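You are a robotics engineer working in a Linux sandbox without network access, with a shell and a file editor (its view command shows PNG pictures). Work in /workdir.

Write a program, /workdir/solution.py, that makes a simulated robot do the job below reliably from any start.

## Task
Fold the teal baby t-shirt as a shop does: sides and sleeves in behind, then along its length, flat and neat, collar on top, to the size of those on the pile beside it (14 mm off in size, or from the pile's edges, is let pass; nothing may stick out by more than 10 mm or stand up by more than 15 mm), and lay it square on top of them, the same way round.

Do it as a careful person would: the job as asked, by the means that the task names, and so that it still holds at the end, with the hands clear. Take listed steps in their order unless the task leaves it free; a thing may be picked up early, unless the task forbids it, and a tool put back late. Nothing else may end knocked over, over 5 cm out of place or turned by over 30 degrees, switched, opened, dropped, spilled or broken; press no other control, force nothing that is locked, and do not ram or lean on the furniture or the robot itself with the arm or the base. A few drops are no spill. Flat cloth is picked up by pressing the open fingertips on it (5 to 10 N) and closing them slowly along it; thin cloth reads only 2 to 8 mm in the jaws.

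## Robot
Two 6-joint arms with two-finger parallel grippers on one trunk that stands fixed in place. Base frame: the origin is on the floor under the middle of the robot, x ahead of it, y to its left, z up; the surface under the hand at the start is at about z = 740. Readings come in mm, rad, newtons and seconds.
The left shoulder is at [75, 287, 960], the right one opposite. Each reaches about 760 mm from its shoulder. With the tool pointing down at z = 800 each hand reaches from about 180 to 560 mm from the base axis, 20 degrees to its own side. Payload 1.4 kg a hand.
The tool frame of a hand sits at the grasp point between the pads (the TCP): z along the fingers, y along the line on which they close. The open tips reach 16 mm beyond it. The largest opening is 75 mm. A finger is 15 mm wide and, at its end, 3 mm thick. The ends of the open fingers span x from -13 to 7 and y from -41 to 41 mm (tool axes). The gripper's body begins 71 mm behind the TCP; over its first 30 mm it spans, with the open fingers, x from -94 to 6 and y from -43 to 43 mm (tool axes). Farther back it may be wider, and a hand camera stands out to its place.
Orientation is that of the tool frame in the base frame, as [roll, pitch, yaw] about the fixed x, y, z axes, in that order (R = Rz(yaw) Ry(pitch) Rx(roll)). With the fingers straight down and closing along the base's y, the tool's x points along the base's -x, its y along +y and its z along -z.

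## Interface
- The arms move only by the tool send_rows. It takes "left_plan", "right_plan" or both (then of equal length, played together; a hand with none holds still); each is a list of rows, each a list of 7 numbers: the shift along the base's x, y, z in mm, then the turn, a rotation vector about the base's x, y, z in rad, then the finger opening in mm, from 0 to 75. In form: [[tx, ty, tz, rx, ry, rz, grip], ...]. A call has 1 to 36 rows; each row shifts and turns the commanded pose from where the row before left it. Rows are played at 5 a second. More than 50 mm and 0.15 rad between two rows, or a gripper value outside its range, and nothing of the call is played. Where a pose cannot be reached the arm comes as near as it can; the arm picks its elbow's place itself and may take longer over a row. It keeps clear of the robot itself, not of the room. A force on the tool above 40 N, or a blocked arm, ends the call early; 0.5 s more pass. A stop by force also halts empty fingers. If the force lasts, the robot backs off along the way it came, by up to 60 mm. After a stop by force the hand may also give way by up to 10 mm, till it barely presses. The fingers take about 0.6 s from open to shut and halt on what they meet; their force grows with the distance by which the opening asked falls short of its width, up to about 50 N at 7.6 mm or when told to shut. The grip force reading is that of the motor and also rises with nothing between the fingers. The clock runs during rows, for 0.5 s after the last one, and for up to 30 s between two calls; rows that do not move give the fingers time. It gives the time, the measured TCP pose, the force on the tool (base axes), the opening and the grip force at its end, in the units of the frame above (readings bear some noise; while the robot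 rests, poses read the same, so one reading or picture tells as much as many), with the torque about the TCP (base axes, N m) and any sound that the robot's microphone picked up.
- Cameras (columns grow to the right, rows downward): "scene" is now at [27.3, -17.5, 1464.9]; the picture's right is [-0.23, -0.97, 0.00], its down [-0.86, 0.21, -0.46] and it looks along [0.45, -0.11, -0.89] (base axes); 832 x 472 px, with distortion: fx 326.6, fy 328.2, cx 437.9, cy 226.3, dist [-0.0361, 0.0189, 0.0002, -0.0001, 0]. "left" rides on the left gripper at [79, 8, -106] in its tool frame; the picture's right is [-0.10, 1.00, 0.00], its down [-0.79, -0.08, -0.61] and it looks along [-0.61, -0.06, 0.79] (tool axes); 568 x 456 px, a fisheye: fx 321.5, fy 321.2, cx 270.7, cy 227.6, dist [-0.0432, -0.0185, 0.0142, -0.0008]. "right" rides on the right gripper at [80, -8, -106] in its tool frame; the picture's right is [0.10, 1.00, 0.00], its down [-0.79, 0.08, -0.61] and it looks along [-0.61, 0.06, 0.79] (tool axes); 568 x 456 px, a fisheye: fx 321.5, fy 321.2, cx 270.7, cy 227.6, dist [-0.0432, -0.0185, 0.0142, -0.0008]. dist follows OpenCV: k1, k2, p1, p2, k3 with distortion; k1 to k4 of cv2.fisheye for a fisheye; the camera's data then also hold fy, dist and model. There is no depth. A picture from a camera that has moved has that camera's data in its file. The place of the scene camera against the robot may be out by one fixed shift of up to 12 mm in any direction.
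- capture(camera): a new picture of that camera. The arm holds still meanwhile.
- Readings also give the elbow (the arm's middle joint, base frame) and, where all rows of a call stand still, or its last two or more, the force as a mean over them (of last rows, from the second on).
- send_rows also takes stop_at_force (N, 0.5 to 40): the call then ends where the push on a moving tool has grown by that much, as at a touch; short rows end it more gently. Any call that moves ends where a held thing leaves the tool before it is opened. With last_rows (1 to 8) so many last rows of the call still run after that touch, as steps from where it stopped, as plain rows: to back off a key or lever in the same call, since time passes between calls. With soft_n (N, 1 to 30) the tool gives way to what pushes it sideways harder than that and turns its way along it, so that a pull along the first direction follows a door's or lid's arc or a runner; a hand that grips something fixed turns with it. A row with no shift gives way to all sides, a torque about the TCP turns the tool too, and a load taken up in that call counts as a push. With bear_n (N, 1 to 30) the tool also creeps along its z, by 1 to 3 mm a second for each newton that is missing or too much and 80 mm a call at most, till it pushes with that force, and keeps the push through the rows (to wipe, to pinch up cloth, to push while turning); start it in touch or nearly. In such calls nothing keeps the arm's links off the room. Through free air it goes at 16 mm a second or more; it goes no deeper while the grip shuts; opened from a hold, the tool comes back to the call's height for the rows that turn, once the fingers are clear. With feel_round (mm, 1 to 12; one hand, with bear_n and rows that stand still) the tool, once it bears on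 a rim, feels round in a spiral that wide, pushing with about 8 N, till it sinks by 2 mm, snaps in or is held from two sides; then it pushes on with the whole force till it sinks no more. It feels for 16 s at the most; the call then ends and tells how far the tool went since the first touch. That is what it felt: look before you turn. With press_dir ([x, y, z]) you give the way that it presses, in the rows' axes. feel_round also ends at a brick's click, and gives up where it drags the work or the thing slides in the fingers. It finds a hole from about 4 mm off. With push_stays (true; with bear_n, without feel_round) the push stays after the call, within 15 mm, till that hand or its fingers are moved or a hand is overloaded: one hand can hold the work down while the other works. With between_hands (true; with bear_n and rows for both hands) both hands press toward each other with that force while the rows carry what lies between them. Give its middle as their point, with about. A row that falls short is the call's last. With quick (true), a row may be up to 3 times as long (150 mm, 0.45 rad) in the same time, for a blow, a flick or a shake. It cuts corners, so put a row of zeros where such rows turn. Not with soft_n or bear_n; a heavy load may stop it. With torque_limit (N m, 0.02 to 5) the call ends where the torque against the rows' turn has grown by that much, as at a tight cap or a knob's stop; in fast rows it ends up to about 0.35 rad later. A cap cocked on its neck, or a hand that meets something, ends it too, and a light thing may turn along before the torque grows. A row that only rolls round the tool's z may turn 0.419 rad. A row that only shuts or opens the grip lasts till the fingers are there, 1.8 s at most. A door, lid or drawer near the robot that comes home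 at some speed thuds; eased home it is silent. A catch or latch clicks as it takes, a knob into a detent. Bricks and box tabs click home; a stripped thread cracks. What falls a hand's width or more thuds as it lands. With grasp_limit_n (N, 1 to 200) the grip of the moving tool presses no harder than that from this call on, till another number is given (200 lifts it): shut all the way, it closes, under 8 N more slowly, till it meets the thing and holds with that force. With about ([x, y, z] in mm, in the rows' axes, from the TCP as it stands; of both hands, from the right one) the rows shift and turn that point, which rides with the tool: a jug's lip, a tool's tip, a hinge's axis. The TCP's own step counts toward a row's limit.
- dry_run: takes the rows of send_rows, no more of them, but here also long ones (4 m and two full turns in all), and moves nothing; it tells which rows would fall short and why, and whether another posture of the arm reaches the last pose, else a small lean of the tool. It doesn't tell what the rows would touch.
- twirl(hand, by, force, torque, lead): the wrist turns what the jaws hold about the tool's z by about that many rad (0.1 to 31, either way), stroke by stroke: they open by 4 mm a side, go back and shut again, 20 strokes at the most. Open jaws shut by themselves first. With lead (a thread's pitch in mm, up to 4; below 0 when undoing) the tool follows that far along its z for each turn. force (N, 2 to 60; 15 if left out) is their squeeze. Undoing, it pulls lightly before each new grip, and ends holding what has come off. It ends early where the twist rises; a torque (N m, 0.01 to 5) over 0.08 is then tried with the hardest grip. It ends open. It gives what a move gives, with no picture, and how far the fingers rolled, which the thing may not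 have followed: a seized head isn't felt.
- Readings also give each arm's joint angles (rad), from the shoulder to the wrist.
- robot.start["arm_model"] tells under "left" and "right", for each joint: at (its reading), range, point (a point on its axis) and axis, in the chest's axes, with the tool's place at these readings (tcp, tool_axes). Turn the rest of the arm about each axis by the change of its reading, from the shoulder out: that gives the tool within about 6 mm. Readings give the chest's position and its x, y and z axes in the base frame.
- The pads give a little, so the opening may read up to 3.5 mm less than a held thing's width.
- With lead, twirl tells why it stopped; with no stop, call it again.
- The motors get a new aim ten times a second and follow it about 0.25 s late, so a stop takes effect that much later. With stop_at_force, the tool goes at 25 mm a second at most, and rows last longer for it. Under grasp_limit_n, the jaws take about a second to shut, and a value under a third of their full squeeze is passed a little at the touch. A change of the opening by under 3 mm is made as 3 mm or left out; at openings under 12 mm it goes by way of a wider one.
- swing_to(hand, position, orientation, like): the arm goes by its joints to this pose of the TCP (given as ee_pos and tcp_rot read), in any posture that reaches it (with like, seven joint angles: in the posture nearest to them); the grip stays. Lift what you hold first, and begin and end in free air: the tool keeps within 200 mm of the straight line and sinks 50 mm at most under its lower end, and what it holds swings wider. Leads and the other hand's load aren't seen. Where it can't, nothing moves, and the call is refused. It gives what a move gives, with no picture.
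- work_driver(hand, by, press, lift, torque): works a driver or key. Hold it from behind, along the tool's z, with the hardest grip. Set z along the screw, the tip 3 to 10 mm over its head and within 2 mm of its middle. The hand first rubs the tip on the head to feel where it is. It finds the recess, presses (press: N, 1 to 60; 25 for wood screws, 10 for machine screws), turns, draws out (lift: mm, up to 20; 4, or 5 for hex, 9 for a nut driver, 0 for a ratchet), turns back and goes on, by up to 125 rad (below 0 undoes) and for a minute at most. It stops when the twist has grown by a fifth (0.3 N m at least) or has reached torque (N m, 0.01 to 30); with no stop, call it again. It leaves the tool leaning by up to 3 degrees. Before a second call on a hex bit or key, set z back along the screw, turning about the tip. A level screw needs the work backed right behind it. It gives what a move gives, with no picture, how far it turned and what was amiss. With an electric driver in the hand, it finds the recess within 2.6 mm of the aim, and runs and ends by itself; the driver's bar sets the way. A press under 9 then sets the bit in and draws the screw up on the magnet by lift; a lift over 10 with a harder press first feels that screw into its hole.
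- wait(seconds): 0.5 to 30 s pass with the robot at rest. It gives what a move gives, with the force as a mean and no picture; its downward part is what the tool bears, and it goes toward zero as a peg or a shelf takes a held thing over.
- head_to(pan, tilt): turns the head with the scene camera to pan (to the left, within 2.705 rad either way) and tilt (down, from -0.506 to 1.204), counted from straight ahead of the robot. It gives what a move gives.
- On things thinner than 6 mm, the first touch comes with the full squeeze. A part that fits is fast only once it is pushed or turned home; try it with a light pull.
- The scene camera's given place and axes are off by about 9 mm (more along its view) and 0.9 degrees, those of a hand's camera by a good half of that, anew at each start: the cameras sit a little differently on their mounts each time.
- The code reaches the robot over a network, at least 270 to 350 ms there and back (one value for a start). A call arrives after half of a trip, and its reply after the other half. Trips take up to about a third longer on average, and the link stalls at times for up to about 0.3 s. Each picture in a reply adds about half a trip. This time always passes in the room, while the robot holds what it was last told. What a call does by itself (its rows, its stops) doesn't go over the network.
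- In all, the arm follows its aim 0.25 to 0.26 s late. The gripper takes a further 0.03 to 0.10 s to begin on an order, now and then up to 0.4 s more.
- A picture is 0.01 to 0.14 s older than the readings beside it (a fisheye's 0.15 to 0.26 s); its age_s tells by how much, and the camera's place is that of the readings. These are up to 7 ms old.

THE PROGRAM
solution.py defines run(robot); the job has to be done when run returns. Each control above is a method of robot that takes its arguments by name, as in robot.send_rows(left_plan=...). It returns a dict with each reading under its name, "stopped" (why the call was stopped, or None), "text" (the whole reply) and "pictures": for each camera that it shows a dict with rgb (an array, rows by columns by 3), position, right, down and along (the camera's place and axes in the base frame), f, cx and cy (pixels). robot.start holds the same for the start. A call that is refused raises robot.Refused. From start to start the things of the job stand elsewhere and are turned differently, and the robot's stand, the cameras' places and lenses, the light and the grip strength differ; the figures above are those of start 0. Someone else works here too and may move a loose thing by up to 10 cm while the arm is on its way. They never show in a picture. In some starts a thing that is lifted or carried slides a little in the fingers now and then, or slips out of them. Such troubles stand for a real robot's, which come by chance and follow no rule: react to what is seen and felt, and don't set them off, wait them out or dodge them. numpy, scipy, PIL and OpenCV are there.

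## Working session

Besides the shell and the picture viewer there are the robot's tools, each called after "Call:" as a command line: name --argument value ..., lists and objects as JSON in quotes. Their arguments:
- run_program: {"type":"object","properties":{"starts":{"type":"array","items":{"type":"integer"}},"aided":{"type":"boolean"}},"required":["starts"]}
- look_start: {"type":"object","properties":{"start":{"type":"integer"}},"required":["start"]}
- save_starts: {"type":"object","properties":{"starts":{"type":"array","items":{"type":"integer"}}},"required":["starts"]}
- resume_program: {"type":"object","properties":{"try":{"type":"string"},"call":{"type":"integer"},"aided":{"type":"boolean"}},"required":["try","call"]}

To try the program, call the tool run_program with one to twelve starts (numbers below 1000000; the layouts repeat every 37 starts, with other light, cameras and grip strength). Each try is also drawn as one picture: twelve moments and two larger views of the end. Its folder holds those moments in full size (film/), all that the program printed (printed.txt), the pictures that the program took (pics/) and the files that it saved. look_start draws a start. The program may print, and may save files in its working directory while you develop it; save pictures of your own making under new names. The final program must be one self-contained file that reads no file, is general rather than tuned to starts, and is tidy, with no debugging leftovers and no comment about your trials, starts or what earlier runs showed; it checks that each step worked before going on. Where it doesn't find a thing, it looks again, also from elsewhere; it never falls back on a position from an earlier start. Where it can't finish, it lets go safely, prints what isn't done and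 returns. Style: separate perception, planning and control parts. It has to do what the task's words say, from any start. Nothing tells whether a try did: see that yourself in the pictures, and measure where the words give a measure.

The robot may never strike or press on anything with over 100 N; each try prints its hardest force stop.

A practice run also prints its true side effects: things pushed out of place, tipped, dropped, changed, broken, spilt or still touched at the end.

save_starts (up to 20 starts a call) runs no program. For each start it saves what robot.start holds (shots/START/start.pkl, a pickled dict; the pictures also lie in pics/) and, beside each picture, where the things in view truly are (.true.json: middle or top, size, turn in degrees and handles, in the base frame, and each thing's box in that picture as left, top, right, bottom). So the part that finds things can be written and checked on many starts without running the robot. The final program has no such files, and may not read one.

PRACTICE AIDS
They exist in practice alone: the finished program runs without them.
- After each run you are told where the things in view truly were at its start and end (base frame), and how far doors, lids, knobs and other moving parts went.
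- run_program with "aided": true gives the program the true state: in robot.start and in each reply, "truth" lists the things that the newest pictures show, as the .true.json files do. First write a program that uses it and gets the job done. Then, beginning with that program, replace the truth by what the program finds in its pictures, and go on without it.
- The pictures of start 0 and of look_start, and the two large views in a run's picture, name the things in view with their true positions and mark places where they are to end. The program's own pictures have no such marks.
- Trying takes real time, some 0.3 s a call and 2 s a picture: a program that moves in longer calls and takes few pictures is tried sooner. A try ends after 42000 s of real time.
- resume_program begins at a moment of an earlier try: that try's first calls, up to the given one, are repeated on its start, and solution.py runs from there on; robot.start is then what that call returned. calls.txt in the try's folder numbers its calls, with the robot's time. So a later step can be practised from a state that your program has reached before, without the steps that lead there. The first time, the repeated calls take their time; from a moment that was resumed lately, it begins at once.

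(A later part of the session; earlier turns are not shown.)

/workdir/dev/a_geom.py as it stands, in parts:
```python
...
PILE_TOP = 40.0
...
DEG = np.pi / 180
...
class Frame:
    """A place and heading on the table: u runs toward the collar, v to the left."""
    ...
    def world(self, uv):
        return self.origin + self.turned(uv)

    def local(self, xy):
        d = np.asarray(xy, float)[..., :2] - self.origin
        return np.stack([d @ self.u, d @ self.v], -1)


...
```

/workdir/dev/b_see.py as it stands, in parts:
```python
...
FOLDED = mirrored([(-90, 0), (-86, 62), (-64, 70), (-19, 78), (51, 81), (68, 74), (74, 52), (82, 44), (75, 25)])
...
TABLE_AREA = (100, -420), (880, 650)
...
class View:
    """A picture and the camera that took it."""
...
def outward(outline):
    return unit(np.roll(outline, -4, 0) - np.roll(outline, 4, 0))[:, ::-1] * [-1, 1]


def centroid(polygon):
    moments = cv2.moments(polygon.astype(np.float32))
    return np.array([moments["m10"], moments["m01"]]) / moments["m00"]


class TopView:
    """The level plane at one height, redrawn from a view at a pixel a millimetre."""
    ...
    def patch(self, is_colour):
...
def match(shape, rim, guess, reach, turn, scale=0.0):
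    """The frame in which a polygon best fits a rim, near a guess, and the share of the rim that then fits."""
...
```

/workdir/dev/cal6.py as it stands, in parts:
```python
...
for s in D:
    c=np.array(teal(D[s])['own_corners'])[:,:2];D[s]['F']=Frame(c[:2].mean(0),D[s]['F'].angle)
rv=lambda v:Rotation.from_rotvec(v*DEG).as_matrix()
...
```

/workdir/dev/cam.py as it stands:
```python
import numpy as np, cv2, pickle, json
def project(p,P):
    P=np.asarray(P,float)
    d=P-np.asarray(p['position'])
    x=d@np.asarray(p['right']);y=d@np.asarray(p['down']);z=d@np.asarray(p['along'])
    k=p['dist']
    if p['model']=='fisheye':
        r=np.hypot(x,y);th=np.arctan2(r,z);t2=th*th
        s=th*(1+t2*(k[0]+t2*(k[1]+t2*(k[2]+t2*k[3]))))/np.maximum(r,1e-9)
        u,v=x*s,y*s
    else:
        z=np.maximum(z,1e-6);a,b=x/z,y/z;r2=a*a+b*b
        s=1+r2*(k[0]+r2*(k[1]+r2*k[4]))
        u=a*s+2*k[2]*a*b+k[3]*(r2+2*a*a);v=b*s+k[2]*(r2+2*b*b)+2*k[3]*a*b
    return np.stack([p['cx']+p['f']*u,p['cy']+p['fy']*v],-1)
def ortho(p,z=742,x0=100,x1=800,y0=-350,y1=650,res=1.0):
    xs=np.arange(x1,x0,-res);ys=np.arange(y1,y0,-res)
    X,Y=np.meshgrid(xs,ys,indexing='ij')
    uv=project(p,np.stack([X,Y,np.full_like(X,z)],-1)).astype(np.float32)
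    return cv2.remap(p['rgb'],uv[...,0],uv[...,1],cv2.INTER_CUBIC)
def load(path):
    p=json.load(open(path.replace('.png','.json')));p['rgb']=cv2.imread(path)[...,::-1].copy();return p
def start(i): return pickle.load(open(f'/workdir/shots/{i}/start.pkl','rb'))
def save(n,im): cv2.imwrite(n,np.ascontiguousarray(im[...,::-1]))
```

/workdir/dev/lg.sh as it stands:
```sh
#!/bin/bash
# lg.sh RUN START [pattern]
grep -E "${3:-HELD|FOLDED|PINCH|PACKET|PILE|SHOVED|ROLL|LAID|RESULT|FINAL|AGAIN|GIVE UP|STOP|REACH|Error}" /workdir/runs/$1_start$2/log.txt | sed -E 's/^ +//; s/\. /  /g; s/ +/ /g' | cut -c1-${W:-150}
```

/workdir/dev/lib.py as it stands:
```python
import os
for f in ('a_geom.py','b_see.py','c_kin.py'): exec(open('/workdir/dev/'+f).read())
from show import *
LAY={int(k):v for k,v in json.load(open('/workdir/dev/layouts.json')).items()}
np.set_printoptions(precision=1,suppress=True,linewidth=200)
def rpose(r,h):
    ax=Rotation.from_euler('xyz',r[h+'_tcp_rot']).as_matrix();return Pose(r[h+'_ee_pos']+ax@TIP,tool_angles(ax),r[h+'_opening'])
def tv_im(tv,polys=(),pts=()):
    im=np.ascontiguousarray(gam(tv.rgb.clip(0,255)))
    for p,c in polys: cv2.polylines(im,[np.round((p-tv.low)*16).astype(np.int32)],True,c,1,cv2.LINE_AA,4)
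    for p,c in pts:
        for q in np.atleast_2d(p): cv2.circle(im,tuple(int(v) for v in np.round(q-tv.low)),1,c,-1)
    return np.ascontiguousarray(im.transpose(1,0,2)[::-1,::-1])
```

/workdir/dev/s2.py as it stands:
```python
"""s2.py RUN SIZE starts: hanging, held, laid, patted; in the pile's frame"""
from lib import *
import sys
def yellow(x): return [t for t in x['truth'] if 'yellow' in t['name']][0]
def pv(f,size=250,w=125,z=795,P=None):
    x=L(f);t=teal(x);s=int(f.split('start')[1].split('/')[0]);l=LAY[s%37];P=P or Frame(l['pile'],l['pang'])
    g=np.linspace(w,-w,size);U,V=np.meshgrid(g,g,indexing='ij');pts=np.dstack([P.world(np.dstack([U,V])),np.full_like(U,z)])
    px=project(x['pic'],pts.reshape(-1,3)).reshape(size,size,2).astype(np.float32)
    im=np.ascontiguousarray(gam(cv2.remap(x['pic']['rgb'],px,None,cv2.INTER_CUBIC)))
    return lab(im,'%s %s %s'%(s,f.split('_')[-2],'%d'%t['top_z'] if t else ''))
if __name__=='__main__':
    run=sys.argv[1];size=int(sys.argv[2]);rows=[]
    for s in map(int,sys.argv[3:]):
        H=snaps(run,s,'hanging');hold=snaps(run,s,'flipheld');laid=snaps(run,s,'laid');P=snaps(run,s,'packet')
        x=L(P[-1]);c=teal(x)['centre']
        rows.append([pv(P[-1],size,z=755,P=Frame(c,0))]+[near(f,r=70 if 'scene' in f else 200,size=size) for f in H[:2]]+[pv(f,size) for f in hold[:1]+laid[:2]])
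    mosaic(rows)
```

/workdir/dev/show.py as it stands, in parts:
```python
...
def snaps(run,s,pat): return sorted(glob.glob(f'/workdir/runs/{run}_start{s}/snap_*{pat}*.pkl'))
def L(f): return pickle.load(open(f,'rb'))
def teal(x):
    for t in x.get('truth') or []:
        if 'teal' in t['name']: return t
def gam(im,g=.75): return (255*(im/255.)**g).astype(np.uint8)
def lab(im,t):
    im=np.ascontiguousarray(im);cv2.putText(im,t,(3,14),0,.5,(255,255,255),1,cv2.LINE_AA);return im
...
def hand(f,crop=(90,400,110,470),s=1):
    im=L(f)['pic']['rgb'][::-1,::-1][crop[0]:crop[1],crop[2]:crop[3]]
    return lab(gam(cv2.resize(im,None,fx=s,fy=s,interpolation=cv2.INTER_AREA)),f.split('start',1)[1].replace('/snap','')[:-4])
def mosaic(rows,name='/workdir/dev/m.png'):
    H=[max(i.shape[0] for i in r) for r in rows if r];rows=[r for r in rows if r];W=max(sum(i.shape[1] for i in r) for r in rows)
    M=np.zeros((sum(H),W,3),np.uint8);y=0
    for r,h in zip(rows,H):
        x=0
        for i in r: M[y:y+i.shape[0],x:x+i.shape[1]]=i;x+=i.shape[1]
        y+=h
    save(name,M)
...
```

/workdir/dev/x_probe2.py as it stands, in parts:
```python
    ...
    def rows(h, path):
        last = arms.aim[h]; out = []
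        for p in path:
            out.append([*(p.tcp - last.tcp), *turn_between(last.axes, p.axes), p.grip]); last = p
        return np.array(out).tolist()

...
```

```bash
cd /workdir/dev; sed -n '1,/^class Eyes/p' b_see.py | sed -n '1,200p'
```

```text
# -------------------------------------------------------------------------------------------------- perception

def mirrored(half):
    half = np.array(half, float)
    return np.vstack([half, half[::-1] * [1, -1]])


SHIRT = mirrored([(0, 134.5), (206, 134.5), (191, 173), (260, 216), (267, 214), (301, 158), (345.5, 56), (355, 45),
                  (344, 22), (342, 8)])
STRIP = mirrored([(0, 78), (336, 78), (346, 54), (354, 45), (345, 22)])
FOLDED = mirrored([(-90, 0), (-86, 62), (-64, 70), (-19, 78), (51, 81), (68, 74), (74, 52), (82, 44), (75, 25)])
PILE_SIZE = np.array([178.0, 163.0])
TABLE_AREA = (100, -420), (880, 650)
HEAD_POSES = (0.2, 1.05), (0.55, 1.0), (-0.2, 1.0)


class View:
    """A picture and the camera that took it."""

    def __init__(self, picture):
        self.rgb = cv2.GaussianBlur(picture["rgb"].astype(np.float32), (0, 0), 0.6)
        self.place = np.array(picture["position"], float)
        self.axes = np.array([picture[name] for name in ("right", "down", "along")], float)
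        self.lens = picture

    def pixels(self, points):
        x, y, z = np.moveaxis((np.asarray(points, float) - self.place) @ self.axes.T, -1, 0)
        k = self.lens["dist"]
        if self.lens["model"] == "fisheye":
            radius = np.maximum(np.hypot(x, y), 1e-9)
            angle = np.arctan2(radius, z)
            scale = angle * np.polyval([k[3], k[2], k[1], k[0], 1], angle ** 2) / radius
            u, v = x * scale, y * scale
        else:
            a, b = x / np.maximum(z, 1.0), y / np.maximum(z, 1.0)
            square = a * a + b * b
            scale = np.polyval([k[4], k[1], k[0], 1], square)
            u = a * scale + 2 * k[2] * a * b + k[3] * (square + 2 * a * a)
            v = b * scale + 2 * k[3] * a * b + k[2] * (square + 2 * b * b)
        return np.stack([self.lens["cx"] + self.lens["f"] * u, self.lens["cy"] + self.lens["fy"] * v], -1)

    def fingertip_offset(self, pose):
        """A hand camera sits a little off its stated place: the fingertips in its picture tell how far, or None."""
        def seen(points):
            return self.pixels(pose.tcp + np.array(points, float) @ pose.axes.T)

        stencil = np.zeros(self.rgb.shape[:2], np.float32)
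        for margin, weight in ((3.0, -1.0), (0.0, 1.0)):
            for side in (1, -1):
                wedge = [(6, -margin, 11 + 2 * margin), (6, 2.5 + margin, 11 + 2 * margin),
                         (6, 10 + margin, -11), (-2, -margin, -8)]
                corners = seen([(x, side * (pose.grip / 2 + y), z) for x, y, z in wedge])
                cv2.fillPoly(stencil, [np.round(corners * 16).astype(np.int32)], weight, shift=4)
        left, top, wide, tall = cv2.boundingRect((stencil != 0).astype(np.uint8))
        slack = 26
        window = self.rgb[top - slack:top + tall + slack, left - slack:left + wide + slack]
        plain = ~is_teal(window)
        dark = plain & (window[..., 0] < np.percentile(window[..., 0][plain], [10, 90]).mean())
        score = cv2.matchTemplate(dark.astype(np.float32), stencil[top:top + tall, left:left + wide], cv2.TM_CCORR)
        _, best, _, shift = cv2.minMaxLoc(cv2.GaussianBlur(score, (0, 0), 1.0))
        if best < 0.45 * (stencil > 0).sum():
            return None
        return (slack - np.array(shift)) * np.linalg.norm(pose.tip - self.place) / self.lens["f"]


def tealness(rgb):
    return (rgb[..., 1] - rgb[..., 0]) / (rgb[..., 1] + rgb[..., 0] + 8)


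def warmth(rgb):
    return (rgb[..., 0] - rgb[..., 2]) / (rgb[..., 0] + rgb[..., 2] + 8)


def is_teal(rgb):
    return (tealness(rgb) > 0.1) & (warmth(rgb) < -0.05)


def is_yellow(rgb):
    green = (2 * rgb[..., 1] - rgb[..., 0] - rgb[..., 2]) / (rgb.sum(-1) + 12)
    return (green > 0.055) & (warmth(rgb) > 0.2)


class Patch:
    """A coloured thing seen from above: the outline of its largest piece, and the points and outward normals of
    all its rim that is its own and not that of an arm in front of it."""

    def __init__(self, outline, points, normals):
        self.outline, self.points, self.normals = outline, points, normals
        self.centre = centroid(outline)

    def rim(self, keep=slice(None)):
        return self.points[keep], self.normals[keep]

    def box(self, angle):
        """The frame of the smallest box around it, headed as near to this angle as may be."""
        middle, _, degrees = cv2.minAreaRect(self.outline.astype(np.float32))
        return Frame(middle, angle + wrapped(4 * (degrees * DEG - angle)) / 4)

    def crease(self, frame, side):
        """How far one side's edge lies from the shirt's middle, near the hem and near the shoulder (nan if hidden)."""
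        u, v = (frame.local(self.points) * [1, SIDE[side]]).T
        on_edge = (SIDE[side] * self.normals @ frame.v > 0.9) & (v > 40)
        stretches = [v[on_edge & (low < u) & (u < high)] for low, high in ((8, 100), (235, 325))]
        return np.array([np.median(found) if len(found) > 10 else np.nan for found in stretches])


def outward(outline):
    return unit(np.roll(outline, -4, 0) - np.roll(outline, 4, 0))[:, ::-1] * [-1, 1]


def centroid(polygon):
    moments = cv2.moments(polygon.astype(np.float32))
    return np.array([moments["m10"], moments["m01"]]) / moments["m00"]


class TopView:
    """The level plane at one height, redrawn from a view at a pixel a millimetre."""

    def __init__(self, view, low, high, height):
        self.low = np.round(low)
        x, y = np.meshgrid(np.arange(self.low[0], high[0]), np.arange(self.low[1], high[1]))
        where = view.pixels(np.dstack([x, y, np.full_like(x, TABLE_Z + height)])).astype(np.float32)
        self.rgb = cv2.remap(view.rgb, where, None, cv2.INTER_LINEAR)

    def colour(self, points):
        where = (np.asarray(points) - self.low).astype(np.float32)
        return cv2.remap(self.rgb, where.reshape(1, -1, 2), None, cv2.INTER_LINEAR).reshape(where.shape[:-1] + (3,))

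    def patch(self, is_colour):
        mask = cv2.morphologyEx(is_colour(self.rgb).astype(np.uint8), cv2.MORPH_OPEN, np.ones((3, 3), np.uint8))
        contours = cv2.findContours(mask, cv2.RETR_EXTERNAL, cv2.CHAIN_APPROX_NONE)[0]
        pieces = []
        for contour in sorted(contours, key=cv2.contourArea, reverse=True):
            if cv2.contourArea(contour) > (300 if pieces else 1500):
                points = gaussian_filter1d(contour[:, 0] + self.low, 1.5, axis=0, mode="wrap")
                normals = outward(points)
                pieces.append((points + 0.5 * normals, normals))
        if not pieces:
            return None
        points, normals = map(np.vstack, zip(*pieces))
        beyond = self.colour(points + 5.5 * normals)
        wood = ((warmth(beyond) > max(0.55 * np.percentile(warmth(beyond), 80), 0.08))
                & (beyond[:, 0] > 0.5 * np.percentile(beyond[:, 0], 80)))
        own = minimum_filter1d(wood, 7, mode="wrap")
        return Patch(pieces[0][0], points[own], normals[own])


Fit = namedtuple("Fit", "frame share scale")


def distance_map(shape):
    """A function that tells how far points lie outside a polygon."""
    low = np.floor(shape.min(0)) - 100
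    inside = np.zeros((2 * np.ptp(shape, axis=0) + 400).astype(int)[::-1], np.uint8)
    cv2.fillPoly(inside, [np.round((shape - low) * 32).astype(np.int32)], 1, shift=4)
    depth = cv2.distanceTransform(1 - inside, cv2.DIST_L2, 5) - cv2.distanceTransform(inside, cv2.DIST_L2, 5)
    depth = cv2.GaussianBlur(depth.astype(float) / 2, (0, 0), 1.5)
    return lambda uv, order=1: map_coordinates(depth, np.moveaxis(2 * (uv - low), -1, 0)[::-1], order=order, mode="nearest")


def match(shape, rim, guess, reach, turn, scale=0.0):
    """The frame in which a polygon best fits a rim, near a guess, and the share of the rim that then fits."""
    if len(rim[0]) < 30:
        return Fit(guess, 0.0, 1.0)
    outside = distance_map(shape)
    every = max(len(rim[0]) // 120, 1)
    points, normals = rim[0][::every], rim[1][::every]
    probes = guess.local(np.vstack([points + 3 * normals, points - 3 * normals]))
    wanted, pivot = np.repeat([3.0, -3.0], len(points)), probes.mean(0)

    def misfit(x, order):
        x = np.atleast_2d(x)[:, None]
        d = (probes - pivot) * (1 + x[..., 3:4])
        cos, sin = np.cos(x[..., 2]), np.sin(x[..., 2])
        turned = np.stack([cos * d[..., 0] - sin * d[..., 1], sin * d[..., 0] + cos * d[..., 1]], -1)
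        return outside(pivot + x[..., :2] + turned, order) - wanted

    steps = np.arange(-(reach // 5), reach // 5 + 1) * 5.0
    turns = np.arange(-(turn // 0.07), turn // 0.07 + 1) * 0.07
    tries = np.stack(np.meshgrid(steps, steps, turns, [0.0]), -1).reshape(-1, 4)
    doubt = np.array([reach, reach, turn, max(scale, 1e-5)]) / 4
    costs = np.minimum(misfit(tries, 0) ** 2, 64).mean(1) + 0.1 * ((tries / doubt) ** 2).sum(1)
    x = least_squares(lambda x: np.append(misfit(x, 1)[0], x / doubt), tries[np.argmin(costs)],
                      bounds=(-5 * doubt, 5 * doubt), loss="soft_l1", f_scale=2.0, x_scale=doubt, max_nfev=25).x
    frame = Frame((0, 0), guess.angle - x[2])
    frame.origin = guess.world(pivot) - frame.world(pivot + x[:2])
    return Fit(frame, float((abs(misfit(x, 1)) < 4).mean()), 1 + x[3])


def table_edges(top, middle):
    """The table's far and right edges: where the wood's colour ends, beyond the things that lie on it."""
    wood = np.where(is_teal(top.rgb) | is_yellow(top.rgb), np.nan, warmth(top.rgb))
    column, row = np.round(middle - top.low).astype(int)

    def drop(lines):
        profile = np.ma.median(np.ma.masked_invalid(lines), axis=0).filled(np.nanmedian(lines))
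        return int(np.argmin(gaussian_filter1d(profile, 4, order=1)))
```

```bash
cd /workdir/dev; cat > s4.py <<'E'
"""overlay views in the true pile frame"""
from s2 import *
import functools
@functools.lru_cache(None)
def camshift(run,s):
    x=L(snaps(run,s,'pile')[0]);y=yellow(x)
    o=TopView(View(x['pic']),*TABLE_AREA,PILE_TOP-8).patch(is_yellow).outline
    F=match(FOLDED,(o,outward(o)),Frame(centroid(o),0),10,0.8).frame
    return F.origin-y['centre'][:2],F.angle-(y['yaw']+90)*DEG
def pframe(x):
    y=yellow(x);return Frame(y['centre'][:2],(y['yaw']+90)*DEG)
def ov(f,size=260,w=120,z=796,off=(0,0)):
    run=f.split('runs/')[1][:3];s=int(f.split('start')[1].split('/')[0]);x=L(f);t=teal(x)
    try: P=pframe(x)
    except Exception: l=LAY[s%37];P=Frame(l['pile'],l['pang'])
    P=Frame(P.world(off),P.angle)
    d,a=camshift(run,s);Q=Frame(P.origin+d,P.angle)
    im=pv(f,size,w,z,Q)
    def px(uv): uv=np.atleast_2d(uv);return np.stack([(w-uv[:,1]),(w-uv[:,0])],-1)*size/(2*w)
    cv2.polylines(im,[np.round(px([(89,81.5),(89,-81.5),(-89,-81.5),(-89,81.5)])*16).astype(np.int32)],True,(255,255,0),1,cv2.LINE_AA,4)
    if t:
        for key,c in (('corners',(255,0,0)),('own_corners',(0,0,255)),('neck',(255,255,255)),('centre',(0,0,0))):
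            for q in px(P.local(np.atleast_2d(t[key])[:,:2])): cv2.circle(im,tuple(int(v) for v in q),2,c,-1)
    return im
def nums(f):
    x=L(f);t=teal(x);P=pframe(x)
    return 'c %s neck %s corners %s top %d'%(P.local(t['centre'][:2]).round(),P.local(t['neck'][:2]).round(),str(P.local(np.array(t['corners'])[:,:2]).round().tolist()).replace('.0',''),t['top_z'])
if __name__=='__main__':
    run=sys.argv[1];size=int(sys.argv[2]);rows=[]
    for s in map(int,sys.argv[3:]):
        laid=snaps(run,s,'laid');rows.append([ov(f,size) for f in laid[:5]])
        for f in laid: print(s,nums(f))
    mosaic(rows)
E
python3 s4.py 032 270 5 24 2 9
```

```text
5 c [-11.  14.] neck [ 70. -11.] corners [[55, -86], [78, 66], [-53, 105], [-102, -34]] top 813
5 c [-11.  15.] neck [70. -8.] corners [[55, -85], [81, 66], [-55, 109], [-102, -34]] top 808
5 c [-11.  14.] neck [ 69. -12.] corners [[54, -86], [82, 62], [-55, 106], [-104, -35]] top 811
5 c [ 2. 14.] neck [ 79. -12.] corners [[64, -86], [94, 62], [-42, 108], [-90, -35]] top 810
24 c [-21.   3.] neck [ 59. -16.] corners [[-102, -56], [54, -83], [48, 77], [-81, 87]] top 816
24 c [-22.   4.] neck [ 56. -14.] corners [[-102, -54], [59, -82], [49, 78], [-84, 88]] top 811
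24 c [-21.   4.] neck [ 57. -14.] corners [[-96, -56], [60, -81], [50, 79], [-84, 87]] top 811
24 c [-10.   2.] neck [ 66. -18.] corners [[-87, -57], [67, -80], [69, 65], [-73, 87]] top 813
2 c [-11.  11.] neck [73. -9.] corners [[-95, -47], [47, -91], [66, 82], [-66, 89]] top 829
2 c [-11.  12.] neck [72. -8.] corners [[-95, -47], [40, -95], [67, 84], [-66, 97]] top 813
2 c [-11.  12.] neck [72. -8.] corners [[-94, -46], [40, -95], [67, 84], [-66, 97]] top 813
2 c [-11.  10.] neck [73. -9.] corners [[-94, -46], [40, -96], [68, 83], [-70, 91]] top 816
2 c [-9.  9.] neck [ 76. -14.] corners [[-94, -47], [47, -94], [68, 84], [-68, 90]] top 817
9 c [-15.   4.] neck [ 68. -12.] corners [[-94, -61], [63, -82], [69, 62], [-73, 87]] top 815
9 c [-15.   6.] neck [ 67. -12.] corners [[-94, -60], [65, -81], [57, 79], [-67, 95]] top 807
9 c [-14.   5.] neck [ 67. -12.] corners [[-91, -59], [65, -81], [65, 69], [-67, 95]] top 810
9 c [-14.   5.] neck [ 67. -12.] corners [[-91, -59], [65, -81], [66, 68], [-68, 94]] top 810
9 c [-11.   3.] neck [ 70. -18.] corners [[-89, -61], [54, -93], [72, 61], [-60, 93]] top 811
```

View /workdir/dev/m.png

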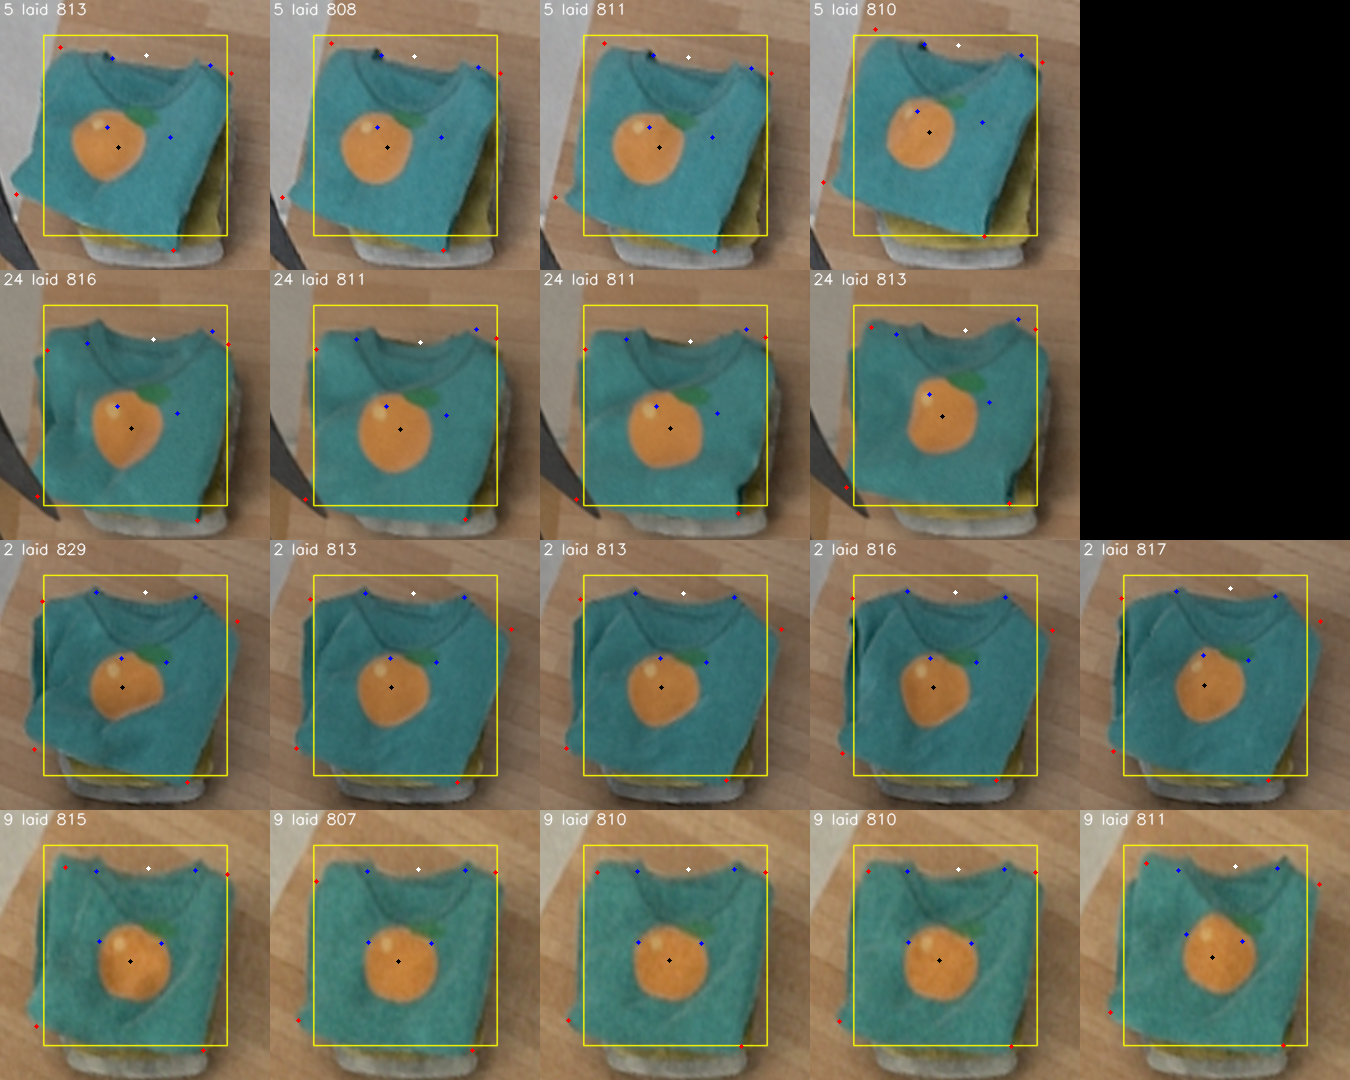

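```bash
cd /workdir/dev; cat show.py | head -50; python3 - <<'E'
from s4 import *
rows=[]
for s in (0,9,24,16,8,2,5,11,35):
    sl=snaps('032',s,'slid')[-1]; x=L(sl);t=teal(x);P=pframe(x);B=Frame(P.world([0,-188]),P.angle)
    print(s,'before c',B.local(t['centre'][:2]).round(),'neck',B.local(t['neck'][:2]).round(),B.local(np.array(t['corners'])[:,:2]).round().tolist())
    for f in [[f for f in snaps('032',s,'flipheld') if 'scene' in f][0]]+snaps('032',s,'laid')[:2]: print('    ',nums(f))
ims=[]
for s in (0,9,24,16,8,2):
    a=[f for f in snaps('032',s,'shut') if 'left' in f][-1];b=[f for f in snaps('032',s,'flipheld') if 'left' in f][-1]
    ims.append([lab(np.ascontiguousarray(gam(cv2.resize(L(f)['pic']['rgb'],(355,285)))),'%d %s'%(s,f.split('_')[-2])) for f in (a,b)])
mosaic([ims[i]+ims[i+1] for i in (0,2,4)])
E
```

```text
"""show.py RUN PATTERN [starts] : mosaics of snapshots"""
import sys,glob
from cam import *
def snaps(run,s,pat): return sorted(glob.glob(f'/workdir/runs/{run}_start{s}/snap_*{pat}*.pkl'))
def L(f): return pickle.load(open(f,'rb'))
def teal(x):
    for t in x.get('truth') or []:
        if 'teal' in t['name']: return t
def gam(im,g=.75): return (255*(im/255.)**g).astype(np.uint8)
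def lab(im,t):
    im=np.ascontiguousarray(im);cv2.putText(im,t,(3,14),0,.5,(255,255,255),1,cv2.LINE_AA);return im
def top(f,w=300,h=420,res=1.2,c=None,z=745):
    x=L(f);c=c if c is not None else teal(x)['centre']
    return lab(gam(ortho(x['pic'],z,c[0]-h/2-10,c[0]+h/2-10,c[1]-w/2,c[1]+w/2,res)),f.split('start',1)[1].replace('/snap','')[:-10])
def hand(f,crop=(90,400,110,470),s=1):
    im=L(f)['pic']['rgb'][::-1,::-1][crop[0]:crop[1],crop[2]:crop[3]]
    return lab(gam(cv2.resize(im,None,fx=s,fy=s,interpolation=cv2.INTER_AREA)),f.split('start',1)[1].replace('/snap','')[:-4])
def mosaic(rows,name='/workdir/dev/m.png'):
    H=[max(i.shape[0] for i in r) for r in rows if r];rows=[r for r in rows if r];W=max(sum(i.shape[1] for i in r) for r in rows)
    M=np.zeros((sum(H),W,3),np.uint8);y=0
    for r,h in zip(rows,H):
        x=0
        for i in r: M[y:y+i.shape[0],x:x+i.shape[1]]=i;x+=i.shape[1]
        y+=h
    save(name,M)
def near(f,c=None,r=80,size=256):
    x=L(f);t=teal(x);c=np.array(c if c is not None else t['centre'],float);px=project(x['pic'],c[None])[0].astype(int)
    im=np.pad(x['pic']['rgb'],((r,r),(r,r),(0,0)))[px[1]:px[1]+2*r,px[0]:px[0]+2*r]
    if 'scene' not in f: im=im[::-1,::-1]
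    return lab(gam(cv2.resize(im,(size,size),interpolation=cv2.INTER_CUBIC)),f.split('start',1)[1].replace('/snap','')[:-4]+(' %d'%t['top_z'] if t else ''))
0 before c [-1. -6.] neck [84. -5.] [[84.0, -83.0], [75.0, 74.0], [-69.0, 74.0], [-74.0, -78.0]]
     c [-7.  3.] neck [75. -9.] corners [[76, -80], [75, 82], [-60, 83], [-85, -61]] top 827
     c [-8.  6.] neck [75. -8.] corners [[76, -79], [78, 81], [-64, 93], [-86, -60]] top 820
     c [-8.  7.] neck [74. -9.] corners [[74, -81], [78, 79], [-72, 93], [-88, -59]] top 806
9 before c [-1. -4.] neck [87. -4.] [[-70.0, -84.0], [80.0, -81.0], [82.0, 72.0], [-70.0, 75.0]]
     c [-15.   4.] neck [ 68. -11.] corners [[-93, -60], [63, -82], [53, 79], [-70, 85]] top 820
     c [-15.   4.] neck [ 68. -12.] corners [[-94, -61], [63, -82], [69, 62], [-73, 87]] top 815
     c [-15.   6.] neck [ 67. -12.] corners [[-94, -60], [65, -81], [57, 79], [-67, 95]] top 807
24 before c [-17.  -0.] neck [67.  7.] [[-91.0, -75.0], [71.0, -77.0], [72.0, 68.0], [-92.0, 71.0]]
     c [-21.   3.] neck [ 58. -15.] corners [[-101, -56], [54, -83], [48, 77], [-79, 84]] top 822
     c [-21.   3.] neck [ 59. -16.] corners [[-102, -56], [54, -83], [48, 77], [-81, 87]] top 816
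     c [-22.   4.] neck [ 56. -14.] corners [[-102, -54], [59, -82], [49, 78], [-84, 88]] top 811
16 before c [-11.  -5.] neck [75. -3.] [[73.0, -78.0], [72.0, 68.0], [-83.0, 69.0], [-88.0, -76.0]]
     c [-11.  -1.] neck [ 70. -11.] corners [[74, -78], [57, 71], [-71, 76], [-88, -61]] top 820
     c [-11.  -1.] neck [ 71. -10.] corners [[76, -77], [58, 73], [-75, 76], [-87, -62]] top 820
     c [-12.   1.] neck [ 71. -10.] corners [[76, -75], [43, 88], [-81, 78], [-87, -63]] top 812
8 before c [-9. -4.] neck [83. -3.] [[-77.0, -86.0], [76.0, -81.0], [74.0, 74.0], [-85.0, 73.0]]
     c [-13.   3.] neck [72. -8.] corners [[56, -94], [61, 78], [-68, 82], [-94, -59]] top 827
     c [-12.   5.] neck [74. -8.] corners [[56, -93], [66, 78], [-66, 89], [-95, -58]] top 823
     c [-13.   6.] neck [72. -8.] corners [[54, -92], [69, 77], [-69, 95], [-95, -58]] top 810
2 before c [ -3. -12.] neck [ 86. -12.] [[-74.0, -89.0], [78.0, -82.0], [77.0, 67.0], [-79.0, 65.0]]
     c [-11.   2.] neck [ 72. -17.] corners [[-95, -54], [49, -96], [86, 30], [-60, 80]] top 833
     c [-11.  11.] neck [73. -9.] corners [[-95, -47], [47, -91], [66, 82], [-66, 89]] top 829
     c [-11.  12.] neck [72. -8.] corners [[-95, -47], [40, -95], [67, 84], [-66, 97]] top 813
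5 before c [-11.   0.] neck [75. -3.] [[-81.0, -80.0], [68.0, -78.0], [75.0, 74.0], [-90.0, 74.0]]
     c [-12. -12.] neck [ 66. -34.] corners [[54, -106], [76, 41], [-55, 72], [-104, -59]] top 816
     c [-11.  14.] neck [ 70. -11.] corners [[55, -86], [78, 66], [-53, 105], [-102, -34]] top 813
     c [-11.  15.] neck [70. -8.] corners [[55, -85], [81, 66], [-55, 109], [-102, -34]] top 808
11 before c [-6. -7.] neck [ 84. -13.] [[81.0, -82.0], [79.0, 62.0], [-80.0, 66.0], [-77.0, -79.0]]
     c [-0. -2.] neck [82. 13.] corners [[98, -56], [65, 87], [-76, 61], [-63, -81]] top 824
     c [-1. -1.] neck [82. 14.] corners [[98, -56], [64, 96], [-80, 61], [-62, -80]] top 820
     c [-1. -0.] neck [83. 15.] corners [[99, -56], [64, 97], [-83, 63], [-62, -80]] top 809
35 before c [-14. -10.] neck [ 72. -11.] [[78.0, -80.0], [77.0, 62.0], [-79.0, 68.0], [-83.0, -86.0]]
     c [ -3. -10.] neck [76. -8.] corners [[100, -82], [65, 82], [-71, 56], [-72, -82]] top 832
     c [-4. -7.] neck [76. -8.] corners [[99, -81], [75, 92], [-73, 61], [-72, -79]] top 826
     c [-4. -6.] neck [75. -7.] corners [[92, -85], [75, 93], [-77, 67], [-75, -79]] top 811
```

View /workdir/dev/m.png

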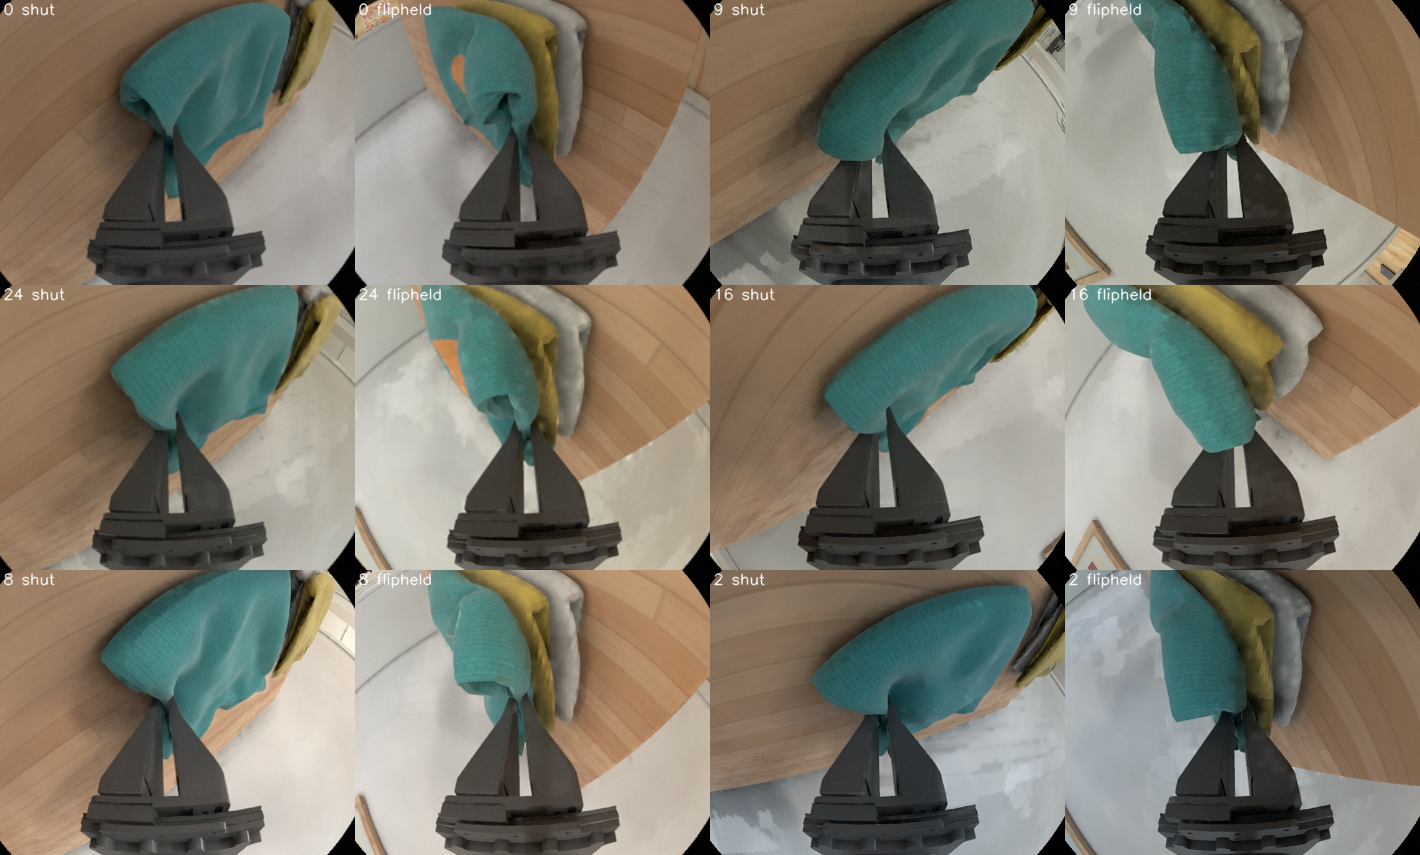

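```bash
cd /workdir/dev; W=210 ./lg.sh 032 14 "HELD|FOLDED|PINCH|PACKET|AGAIN|GIVE|STOP|REACH|locate|touch (l|r)"; python3 - <<'E'
from s4 import *
fs=sorted(glob.glob('/workdir/runs/032_start14/snap_*.pkl'))
print([f.split('snap_')[1][:-4] for f in fs])
E
grep -n -B3 -A3 "REACH" ../runs/032_start27/log.txt | head -12 | cut -c1-220; sed -n '/^def arm_chain/,/^class /p' a_geom.py
```

```text
TRUE locate [[460, -58, 742], 749, [619, -38, 742]] pile [468, 322, 11]
locate [-1.2 0.5] 7.0 100
TRUE locate [[460, -58, 742], 749, [619, -38, 742]] pile [468, 322, 11]
locate [-0 0.] 7.0 100
touch left True -5.4
touch right True 1.0
PINCH left 0 2.5 yaw 28 lean -1 tilt 0 open 33.0 z 0.1
PINCH right 0 2.1 yaw 35 lean -3 tilt 0 open 32.0 z 0.7
HELD left wish [76 77.] excess [-0.4 0.9] [2.5, 1.9]
FOLDED left [75.8 78.3] max 79.6
TRUE locate [[458, -76, 744], 764, [614, -33, 742]] pile [468, 322, 11]
locate [ 0 -0.1] 7.3 100
touch right True -4.6
touch left True 6.7
PINCH right 0 2.1 yaw -8 lean 16 tilt 0 open 34.0 z 1.2
PINCH left 0 2.9 yaw 53 lean -26 tilt 0 open 43.0 z 0.6
HELD right wish [76.2 75.7] excess [18.9 -6.4] [1.9, 2.7]
FOLDED right [60.1 75.3] max 79.5
TRUE locate [[438, -65, 749], 787, [593, -75, 742]] pile [468, 322, 11]
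locate [ 0.1 -0.2] 0.4 100
touch left True -5.7
touch right True 4.8
PINCH left 0 1.7 yaw -93 lean 33 tilt 4 open 32.0 z 4.0
PINCH right 0 1.7 yaw 88 lean 33 tilt 4 open 32.0 z 5.1
touch left True -0.1
touch right True 0.4
PINCH left 1 1.5 yaw -93 lean 33 tilt 4 open 36.0 z 3.9
PINCH right 1 1.9 yaw 88 lean 33 tilt 4 open 36.0 z 4.4
touch left True 0.2
PINCH left 2 1.5 yaw -93 lean 33 tilt 4 open 40.0 z 3.8
AGAIN the fingers get no hold of the cloth
TRUE locate [[439, -66, 749], 788, [593, -74, 742]] pile [468, 322, 11]
locate [ 0.7 -3.8] -1.3 86
touch left True -0.2
touch right True -0.1
PINCH left 0 1.9 yaw -92 lean 31 tilt 4 open 33.0 z 3.4
PINCH right 0 2.3 yaw 89 lean 31 tilt 4 open 32.0 z 3.7
touch left True -0.3
PINCH left 1 1.1 yaw -92 lean 31 tilt 4 open 37.0 z 2.6
touch left True 0.2
PINCH left 2 0.0 yaw -92 lean 31 tilt 4 open 41.0 z 3.9
AGAIN the fingers get no hold of the cloth
TRUE locate [[439, -66, 749], 786, [593, -74, 742]] pile [468, 322, 11]
locate [ 0.1 -0.5] -1.0 99
touch left True 0.2
touch right True -0.4
PINCH left 0 0.0 yaw -92 lean 31 tilt 4 open 34.0 z 3.1
PINCH right 0 2.1 yaw 89 lean 31 tilt 4 open 33.0 z 3.7
touch left True 0.1
touch right True -0.4
PINCH left 1 1.1 yaw -92 lean 31 tilt 4 open 38.0 z 4.2
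PINCH right 1 2.3 yaw 89 lean 31 tilt 4 open 37.0 z 4.3
touch left True -0.4
PINCH left 2 0.4 yaw -92 lean 31 tilt 4 open 42.0 z 4.0
AGAIN the fingers get no hold of the cloth
GIVE UP the fingers get no hold of the cloth
['01_start_scene', '02_start_scene', '03_cal_left', '04_cal_left', '05_cal_left', '06_cal_left', '07_cal_left', '08_cal_left', '09_cal_left', '10_cal_right', '11_cal_right', '12_cal_right', '13_cal_right', '14_cal_right', '15_cal_right', '16_cal_right', '17_start_scene', '18_locate_scene', '19_locate_scene', '20_hover_scene', '21_pinched_scene', '22_held_scene', '23_folded_scene', '24_locate_scene', '25_hover_scene', '26_pinched_scene', '27_held_scene', '28_folded_scene', '29_locate_scene', '30_hover_scene', '31_shut_left', '32_shut_right', '33_shut_left', '34_shut_right', '35_shut_left', '36_locate_scene', '37_hover_scene', '38_shut_left', '39_shut_right', '40_shut_left', '41_shut_left', '42_locate_scene', '43_hover_scene', '44_shut_left', '45_shut_right', '46_shut_left', '47_shut_right', '48_shut_left']
116-ROLL 22 [ 1.  5. 33.] [ -0.   5. -30.] [ -1.   5. -59.]
117-   SPARE -18 lReach 12/13 slid
118- t221.8 w3155 n14 |l tip [300 37 805] err [-1.1 12.8 23.4] r[-2 0 1] F [-5 7 0] op 50.8 
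119:   REACH ['left hand out of reach, approached as far as the arm can: row 12 (row 12: joint 4 at its end (1 is at the shoulder); short by 16.0 mm and 0.035 rad)']
120-AGAIN a hand was stopped on its way
121- t223.2 w3158 n4 |l tip [298 39 808] err [-1.6 2.1 -2.7] r[ 0 -0 -0] F [ 3 -4 -1] op 50.8 |r tip [ 199 -222 993] err [ 0.9 -2.2 1.6] r[0 0 0] F [-2 -1 -2] op 39.5 
122- t224.2 w3161 n4 |l tip [298 39 808] err [ -1.6  2.1 -47.7] r[ 0 -0 -0] F [ 3 -6 -1] op 50.8 
123:   REACH ['left hand out of reach, approached as far as the arm can: row 1 (row 1: joint 4 at its end (1 is at the shoulder); short by 16.0 mm and 0.0 rad)']
124-   SPARE -1 lReach 0/13 slid
125- t229.0 w3173 n13 |l tip [266 421 966] err [1 1.5 1.3] r[ 1 -0 0] F [-4 -4 -3] op 39.8 |r tip [ 197 -222 988] err [-0.8 -2.2 3.2] r[-0 1 0] F [1 0 1] op 39.5 
126-   TRUE pile [[295, 98, 751], 777, [382, 103, 742]] pile [291, 287, 4]
--
def arm_chain(hand, tips, axes):
    """For many poses of the tool: the directions of the six joints' axes from the shoulder out, and a point on each."""
    x, z = axes[:, :, 0], axes[:, :, 2]
    knuckle = tips - axes @ TIP - 44 * x - 169.9 * z
    out = unit((knuckle - SHOULDER[hand]) * [1, 1, 0])
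    across = np.cross(UP, out)
    link = unit(z - dot(z, across) * across)
    wrist, shoulder = knuckle - 70.4 * link, SHOULDER[hand] + 20 * out
    span = np.linalg.norm(wrist - shoulder, axis=1, keepdims=True)
    rise = slope(wrist - shoulder, out) + np.arccos(
        np.clip((UPPER_ARM ** 2 + span ** 2 - FOREARM ** 2) / (2 * UPPER_ARM * span), -1, 1))
    elbow = shoulder + UPPER_ARM * (np.cos(rise) * out + np.sin(rise) * UP)
    return (np.stack([UP + 0 * out, across, across, across, np.cross(across, link), z], 1),
            np.stack([shoulder - 20 * out, shoulder, elbow, wrist, knuckle, knuckle], 1))


def turned_joints(hand, tips, axes, turns):
    """The poses that the tool takes if every joint turns on by so much."""
    directions, points = arm_chain(hand, tips, axes)
    steps = Rotation.from_rotvec((directions * turns[:, None]).reshape(-1, 3)).as_matrix().reshape(-1, 6, 3, 3)
    for k in reversed(range(6)):
        tips = points[:, k] + np.einsum("nij,nj->ni", steps[:, k], tips - points[:, k])
        axes = steps[:, k] @ axes
    return tips, axes


class ArmError:
```

```bash
cd /workdir/dev; python3 - <<'E'
from s4 import *
fs=sorted(glob.glob('/workdir/runs/032_start14/snap_*.pkl'))
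mosaic([[top(fs[i-1],w=340,h=440,res=1.0,c=(450,-55)) for i in (24,26,27,28)],[hand(fs[i-1]) for i in (31,32,33)]])
E
awk '/FOLDED left/{p=1} p' ../runs/032_start14/log.txt | head -24 | cut -c1-230
```

```text
FOLDED left [75.8 78.3] max 79.6
   TRUE locate [[458, -76, 744], 764, [614, -33, 742]] pile [468, 322, 11]
locate [ 0.  -0.1] 7.3 100
 t106.5 w1006 n20 |r tip [ 544 -243 768] err [-0.8 0.8 -0.2] r[-0 -0 0] F [-4 -1 0] op 33.8 |l tip [ 336 -201 771] err [2.8 0.5 1.5] r[ 0 -0 -0] F [ 1 -1 1] op 42.8 
unmoved 100 648
 t108.7 w1027 n5 |r tip [ 545 -244 754] err [-0.3 0.4 1.4] r[-0 -0 -0] F [-1 0 2] op 33.8 |l tip [ 335 -200 752] err [ 1.2 1.6 -1 ] r[ 0 -0 -0] F [-1 0 2] op 42.8 
 t112.9 w1140 n20 stop |r tip [ 545 -244 738] err [-0.6 -0 13.4] r[ 0 -0 -0] F [5 2 3] op 33.6 touch
touch right True -4.6
 t114.5 w1186 n20 stop |l tip [ 334 -200 750] err [ 1.1 1.3 24.7] r[ 0 -0 -0] F [ 3 -3 1] op 42.8 touch
touch left True 6.7
 t118.0 w1291 n14 bear |r tip [ 548 -233 741] err [ 0.7 -2.5 -1.4] r[-0 -0 0] F [-5 -3 8] op 2.1 |l tip [ 321 -203 741] err [ 1.4 -12.2 -2.6] r[-4 1 -0] F [ 7 -2 9] op 2.9 
PINCH right 0 2.1 yaw -8 lean 16 tilt 0 open 34.0 z 1.2
PINCH left 0 2.9 yaw 53 lean -26 tilt 0 open 43.0 z 0.6
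follow pinched [ -9.  -13.8] -1.1 86
 t125.8 w1551 n25 |r tip [514 -47 762] err [-3.7 -1.5 3.3] r[ 0 1 -0] F [-0 -0 2] op 1.9 |l tip [ 300 -137 748] err [ 1.5 -4.9 -7.2] r[-1 0 1] F [1 2 1] op 2.7 
   TRUE held [[439, -71, 750], 782, [596, -70, 743]] pile [468, 322, 11]
follow held [ 7.  21.7] -5.9 94
HELD right wish [76.2 75.7] excess [18.9 -6.4] [1.9, 2.7]
 t128.4 w1637 n5 |l tip [ 301 -114 748] err [ 2.2 -6.6 -6.8] r[-2 -1 1] F [-1 1 0] op 2.7 |r tip [523 -51 761] err [-2.8 -1.6 2.4] r[-0 0 -0] F [-7 -5 1] op 1.9 
 t135.0 w1743 n25 |r tip [ 199 -219 986] err [0.6 1.5 1.1] r[ 0 -0 0] F [ 1 -1 0] op 39.9 |l tip [266 419 955] err [ 0.5 -0.8 -10.2] r[ 0 -0 0] F [-4 -2 -2] op 39.7 
   TRUE folded [[438, -65, 749], 787, [593, -75, 742]] pile [468, 322, 11]
follow folded [-11.5  -5.8] 1.2 33
FOLDED right [60.1 75.3] max 79.5
   TRUE locate [[438, -65, 749], 787, [593, -75, 742]] pile [468, 322, 11]
```

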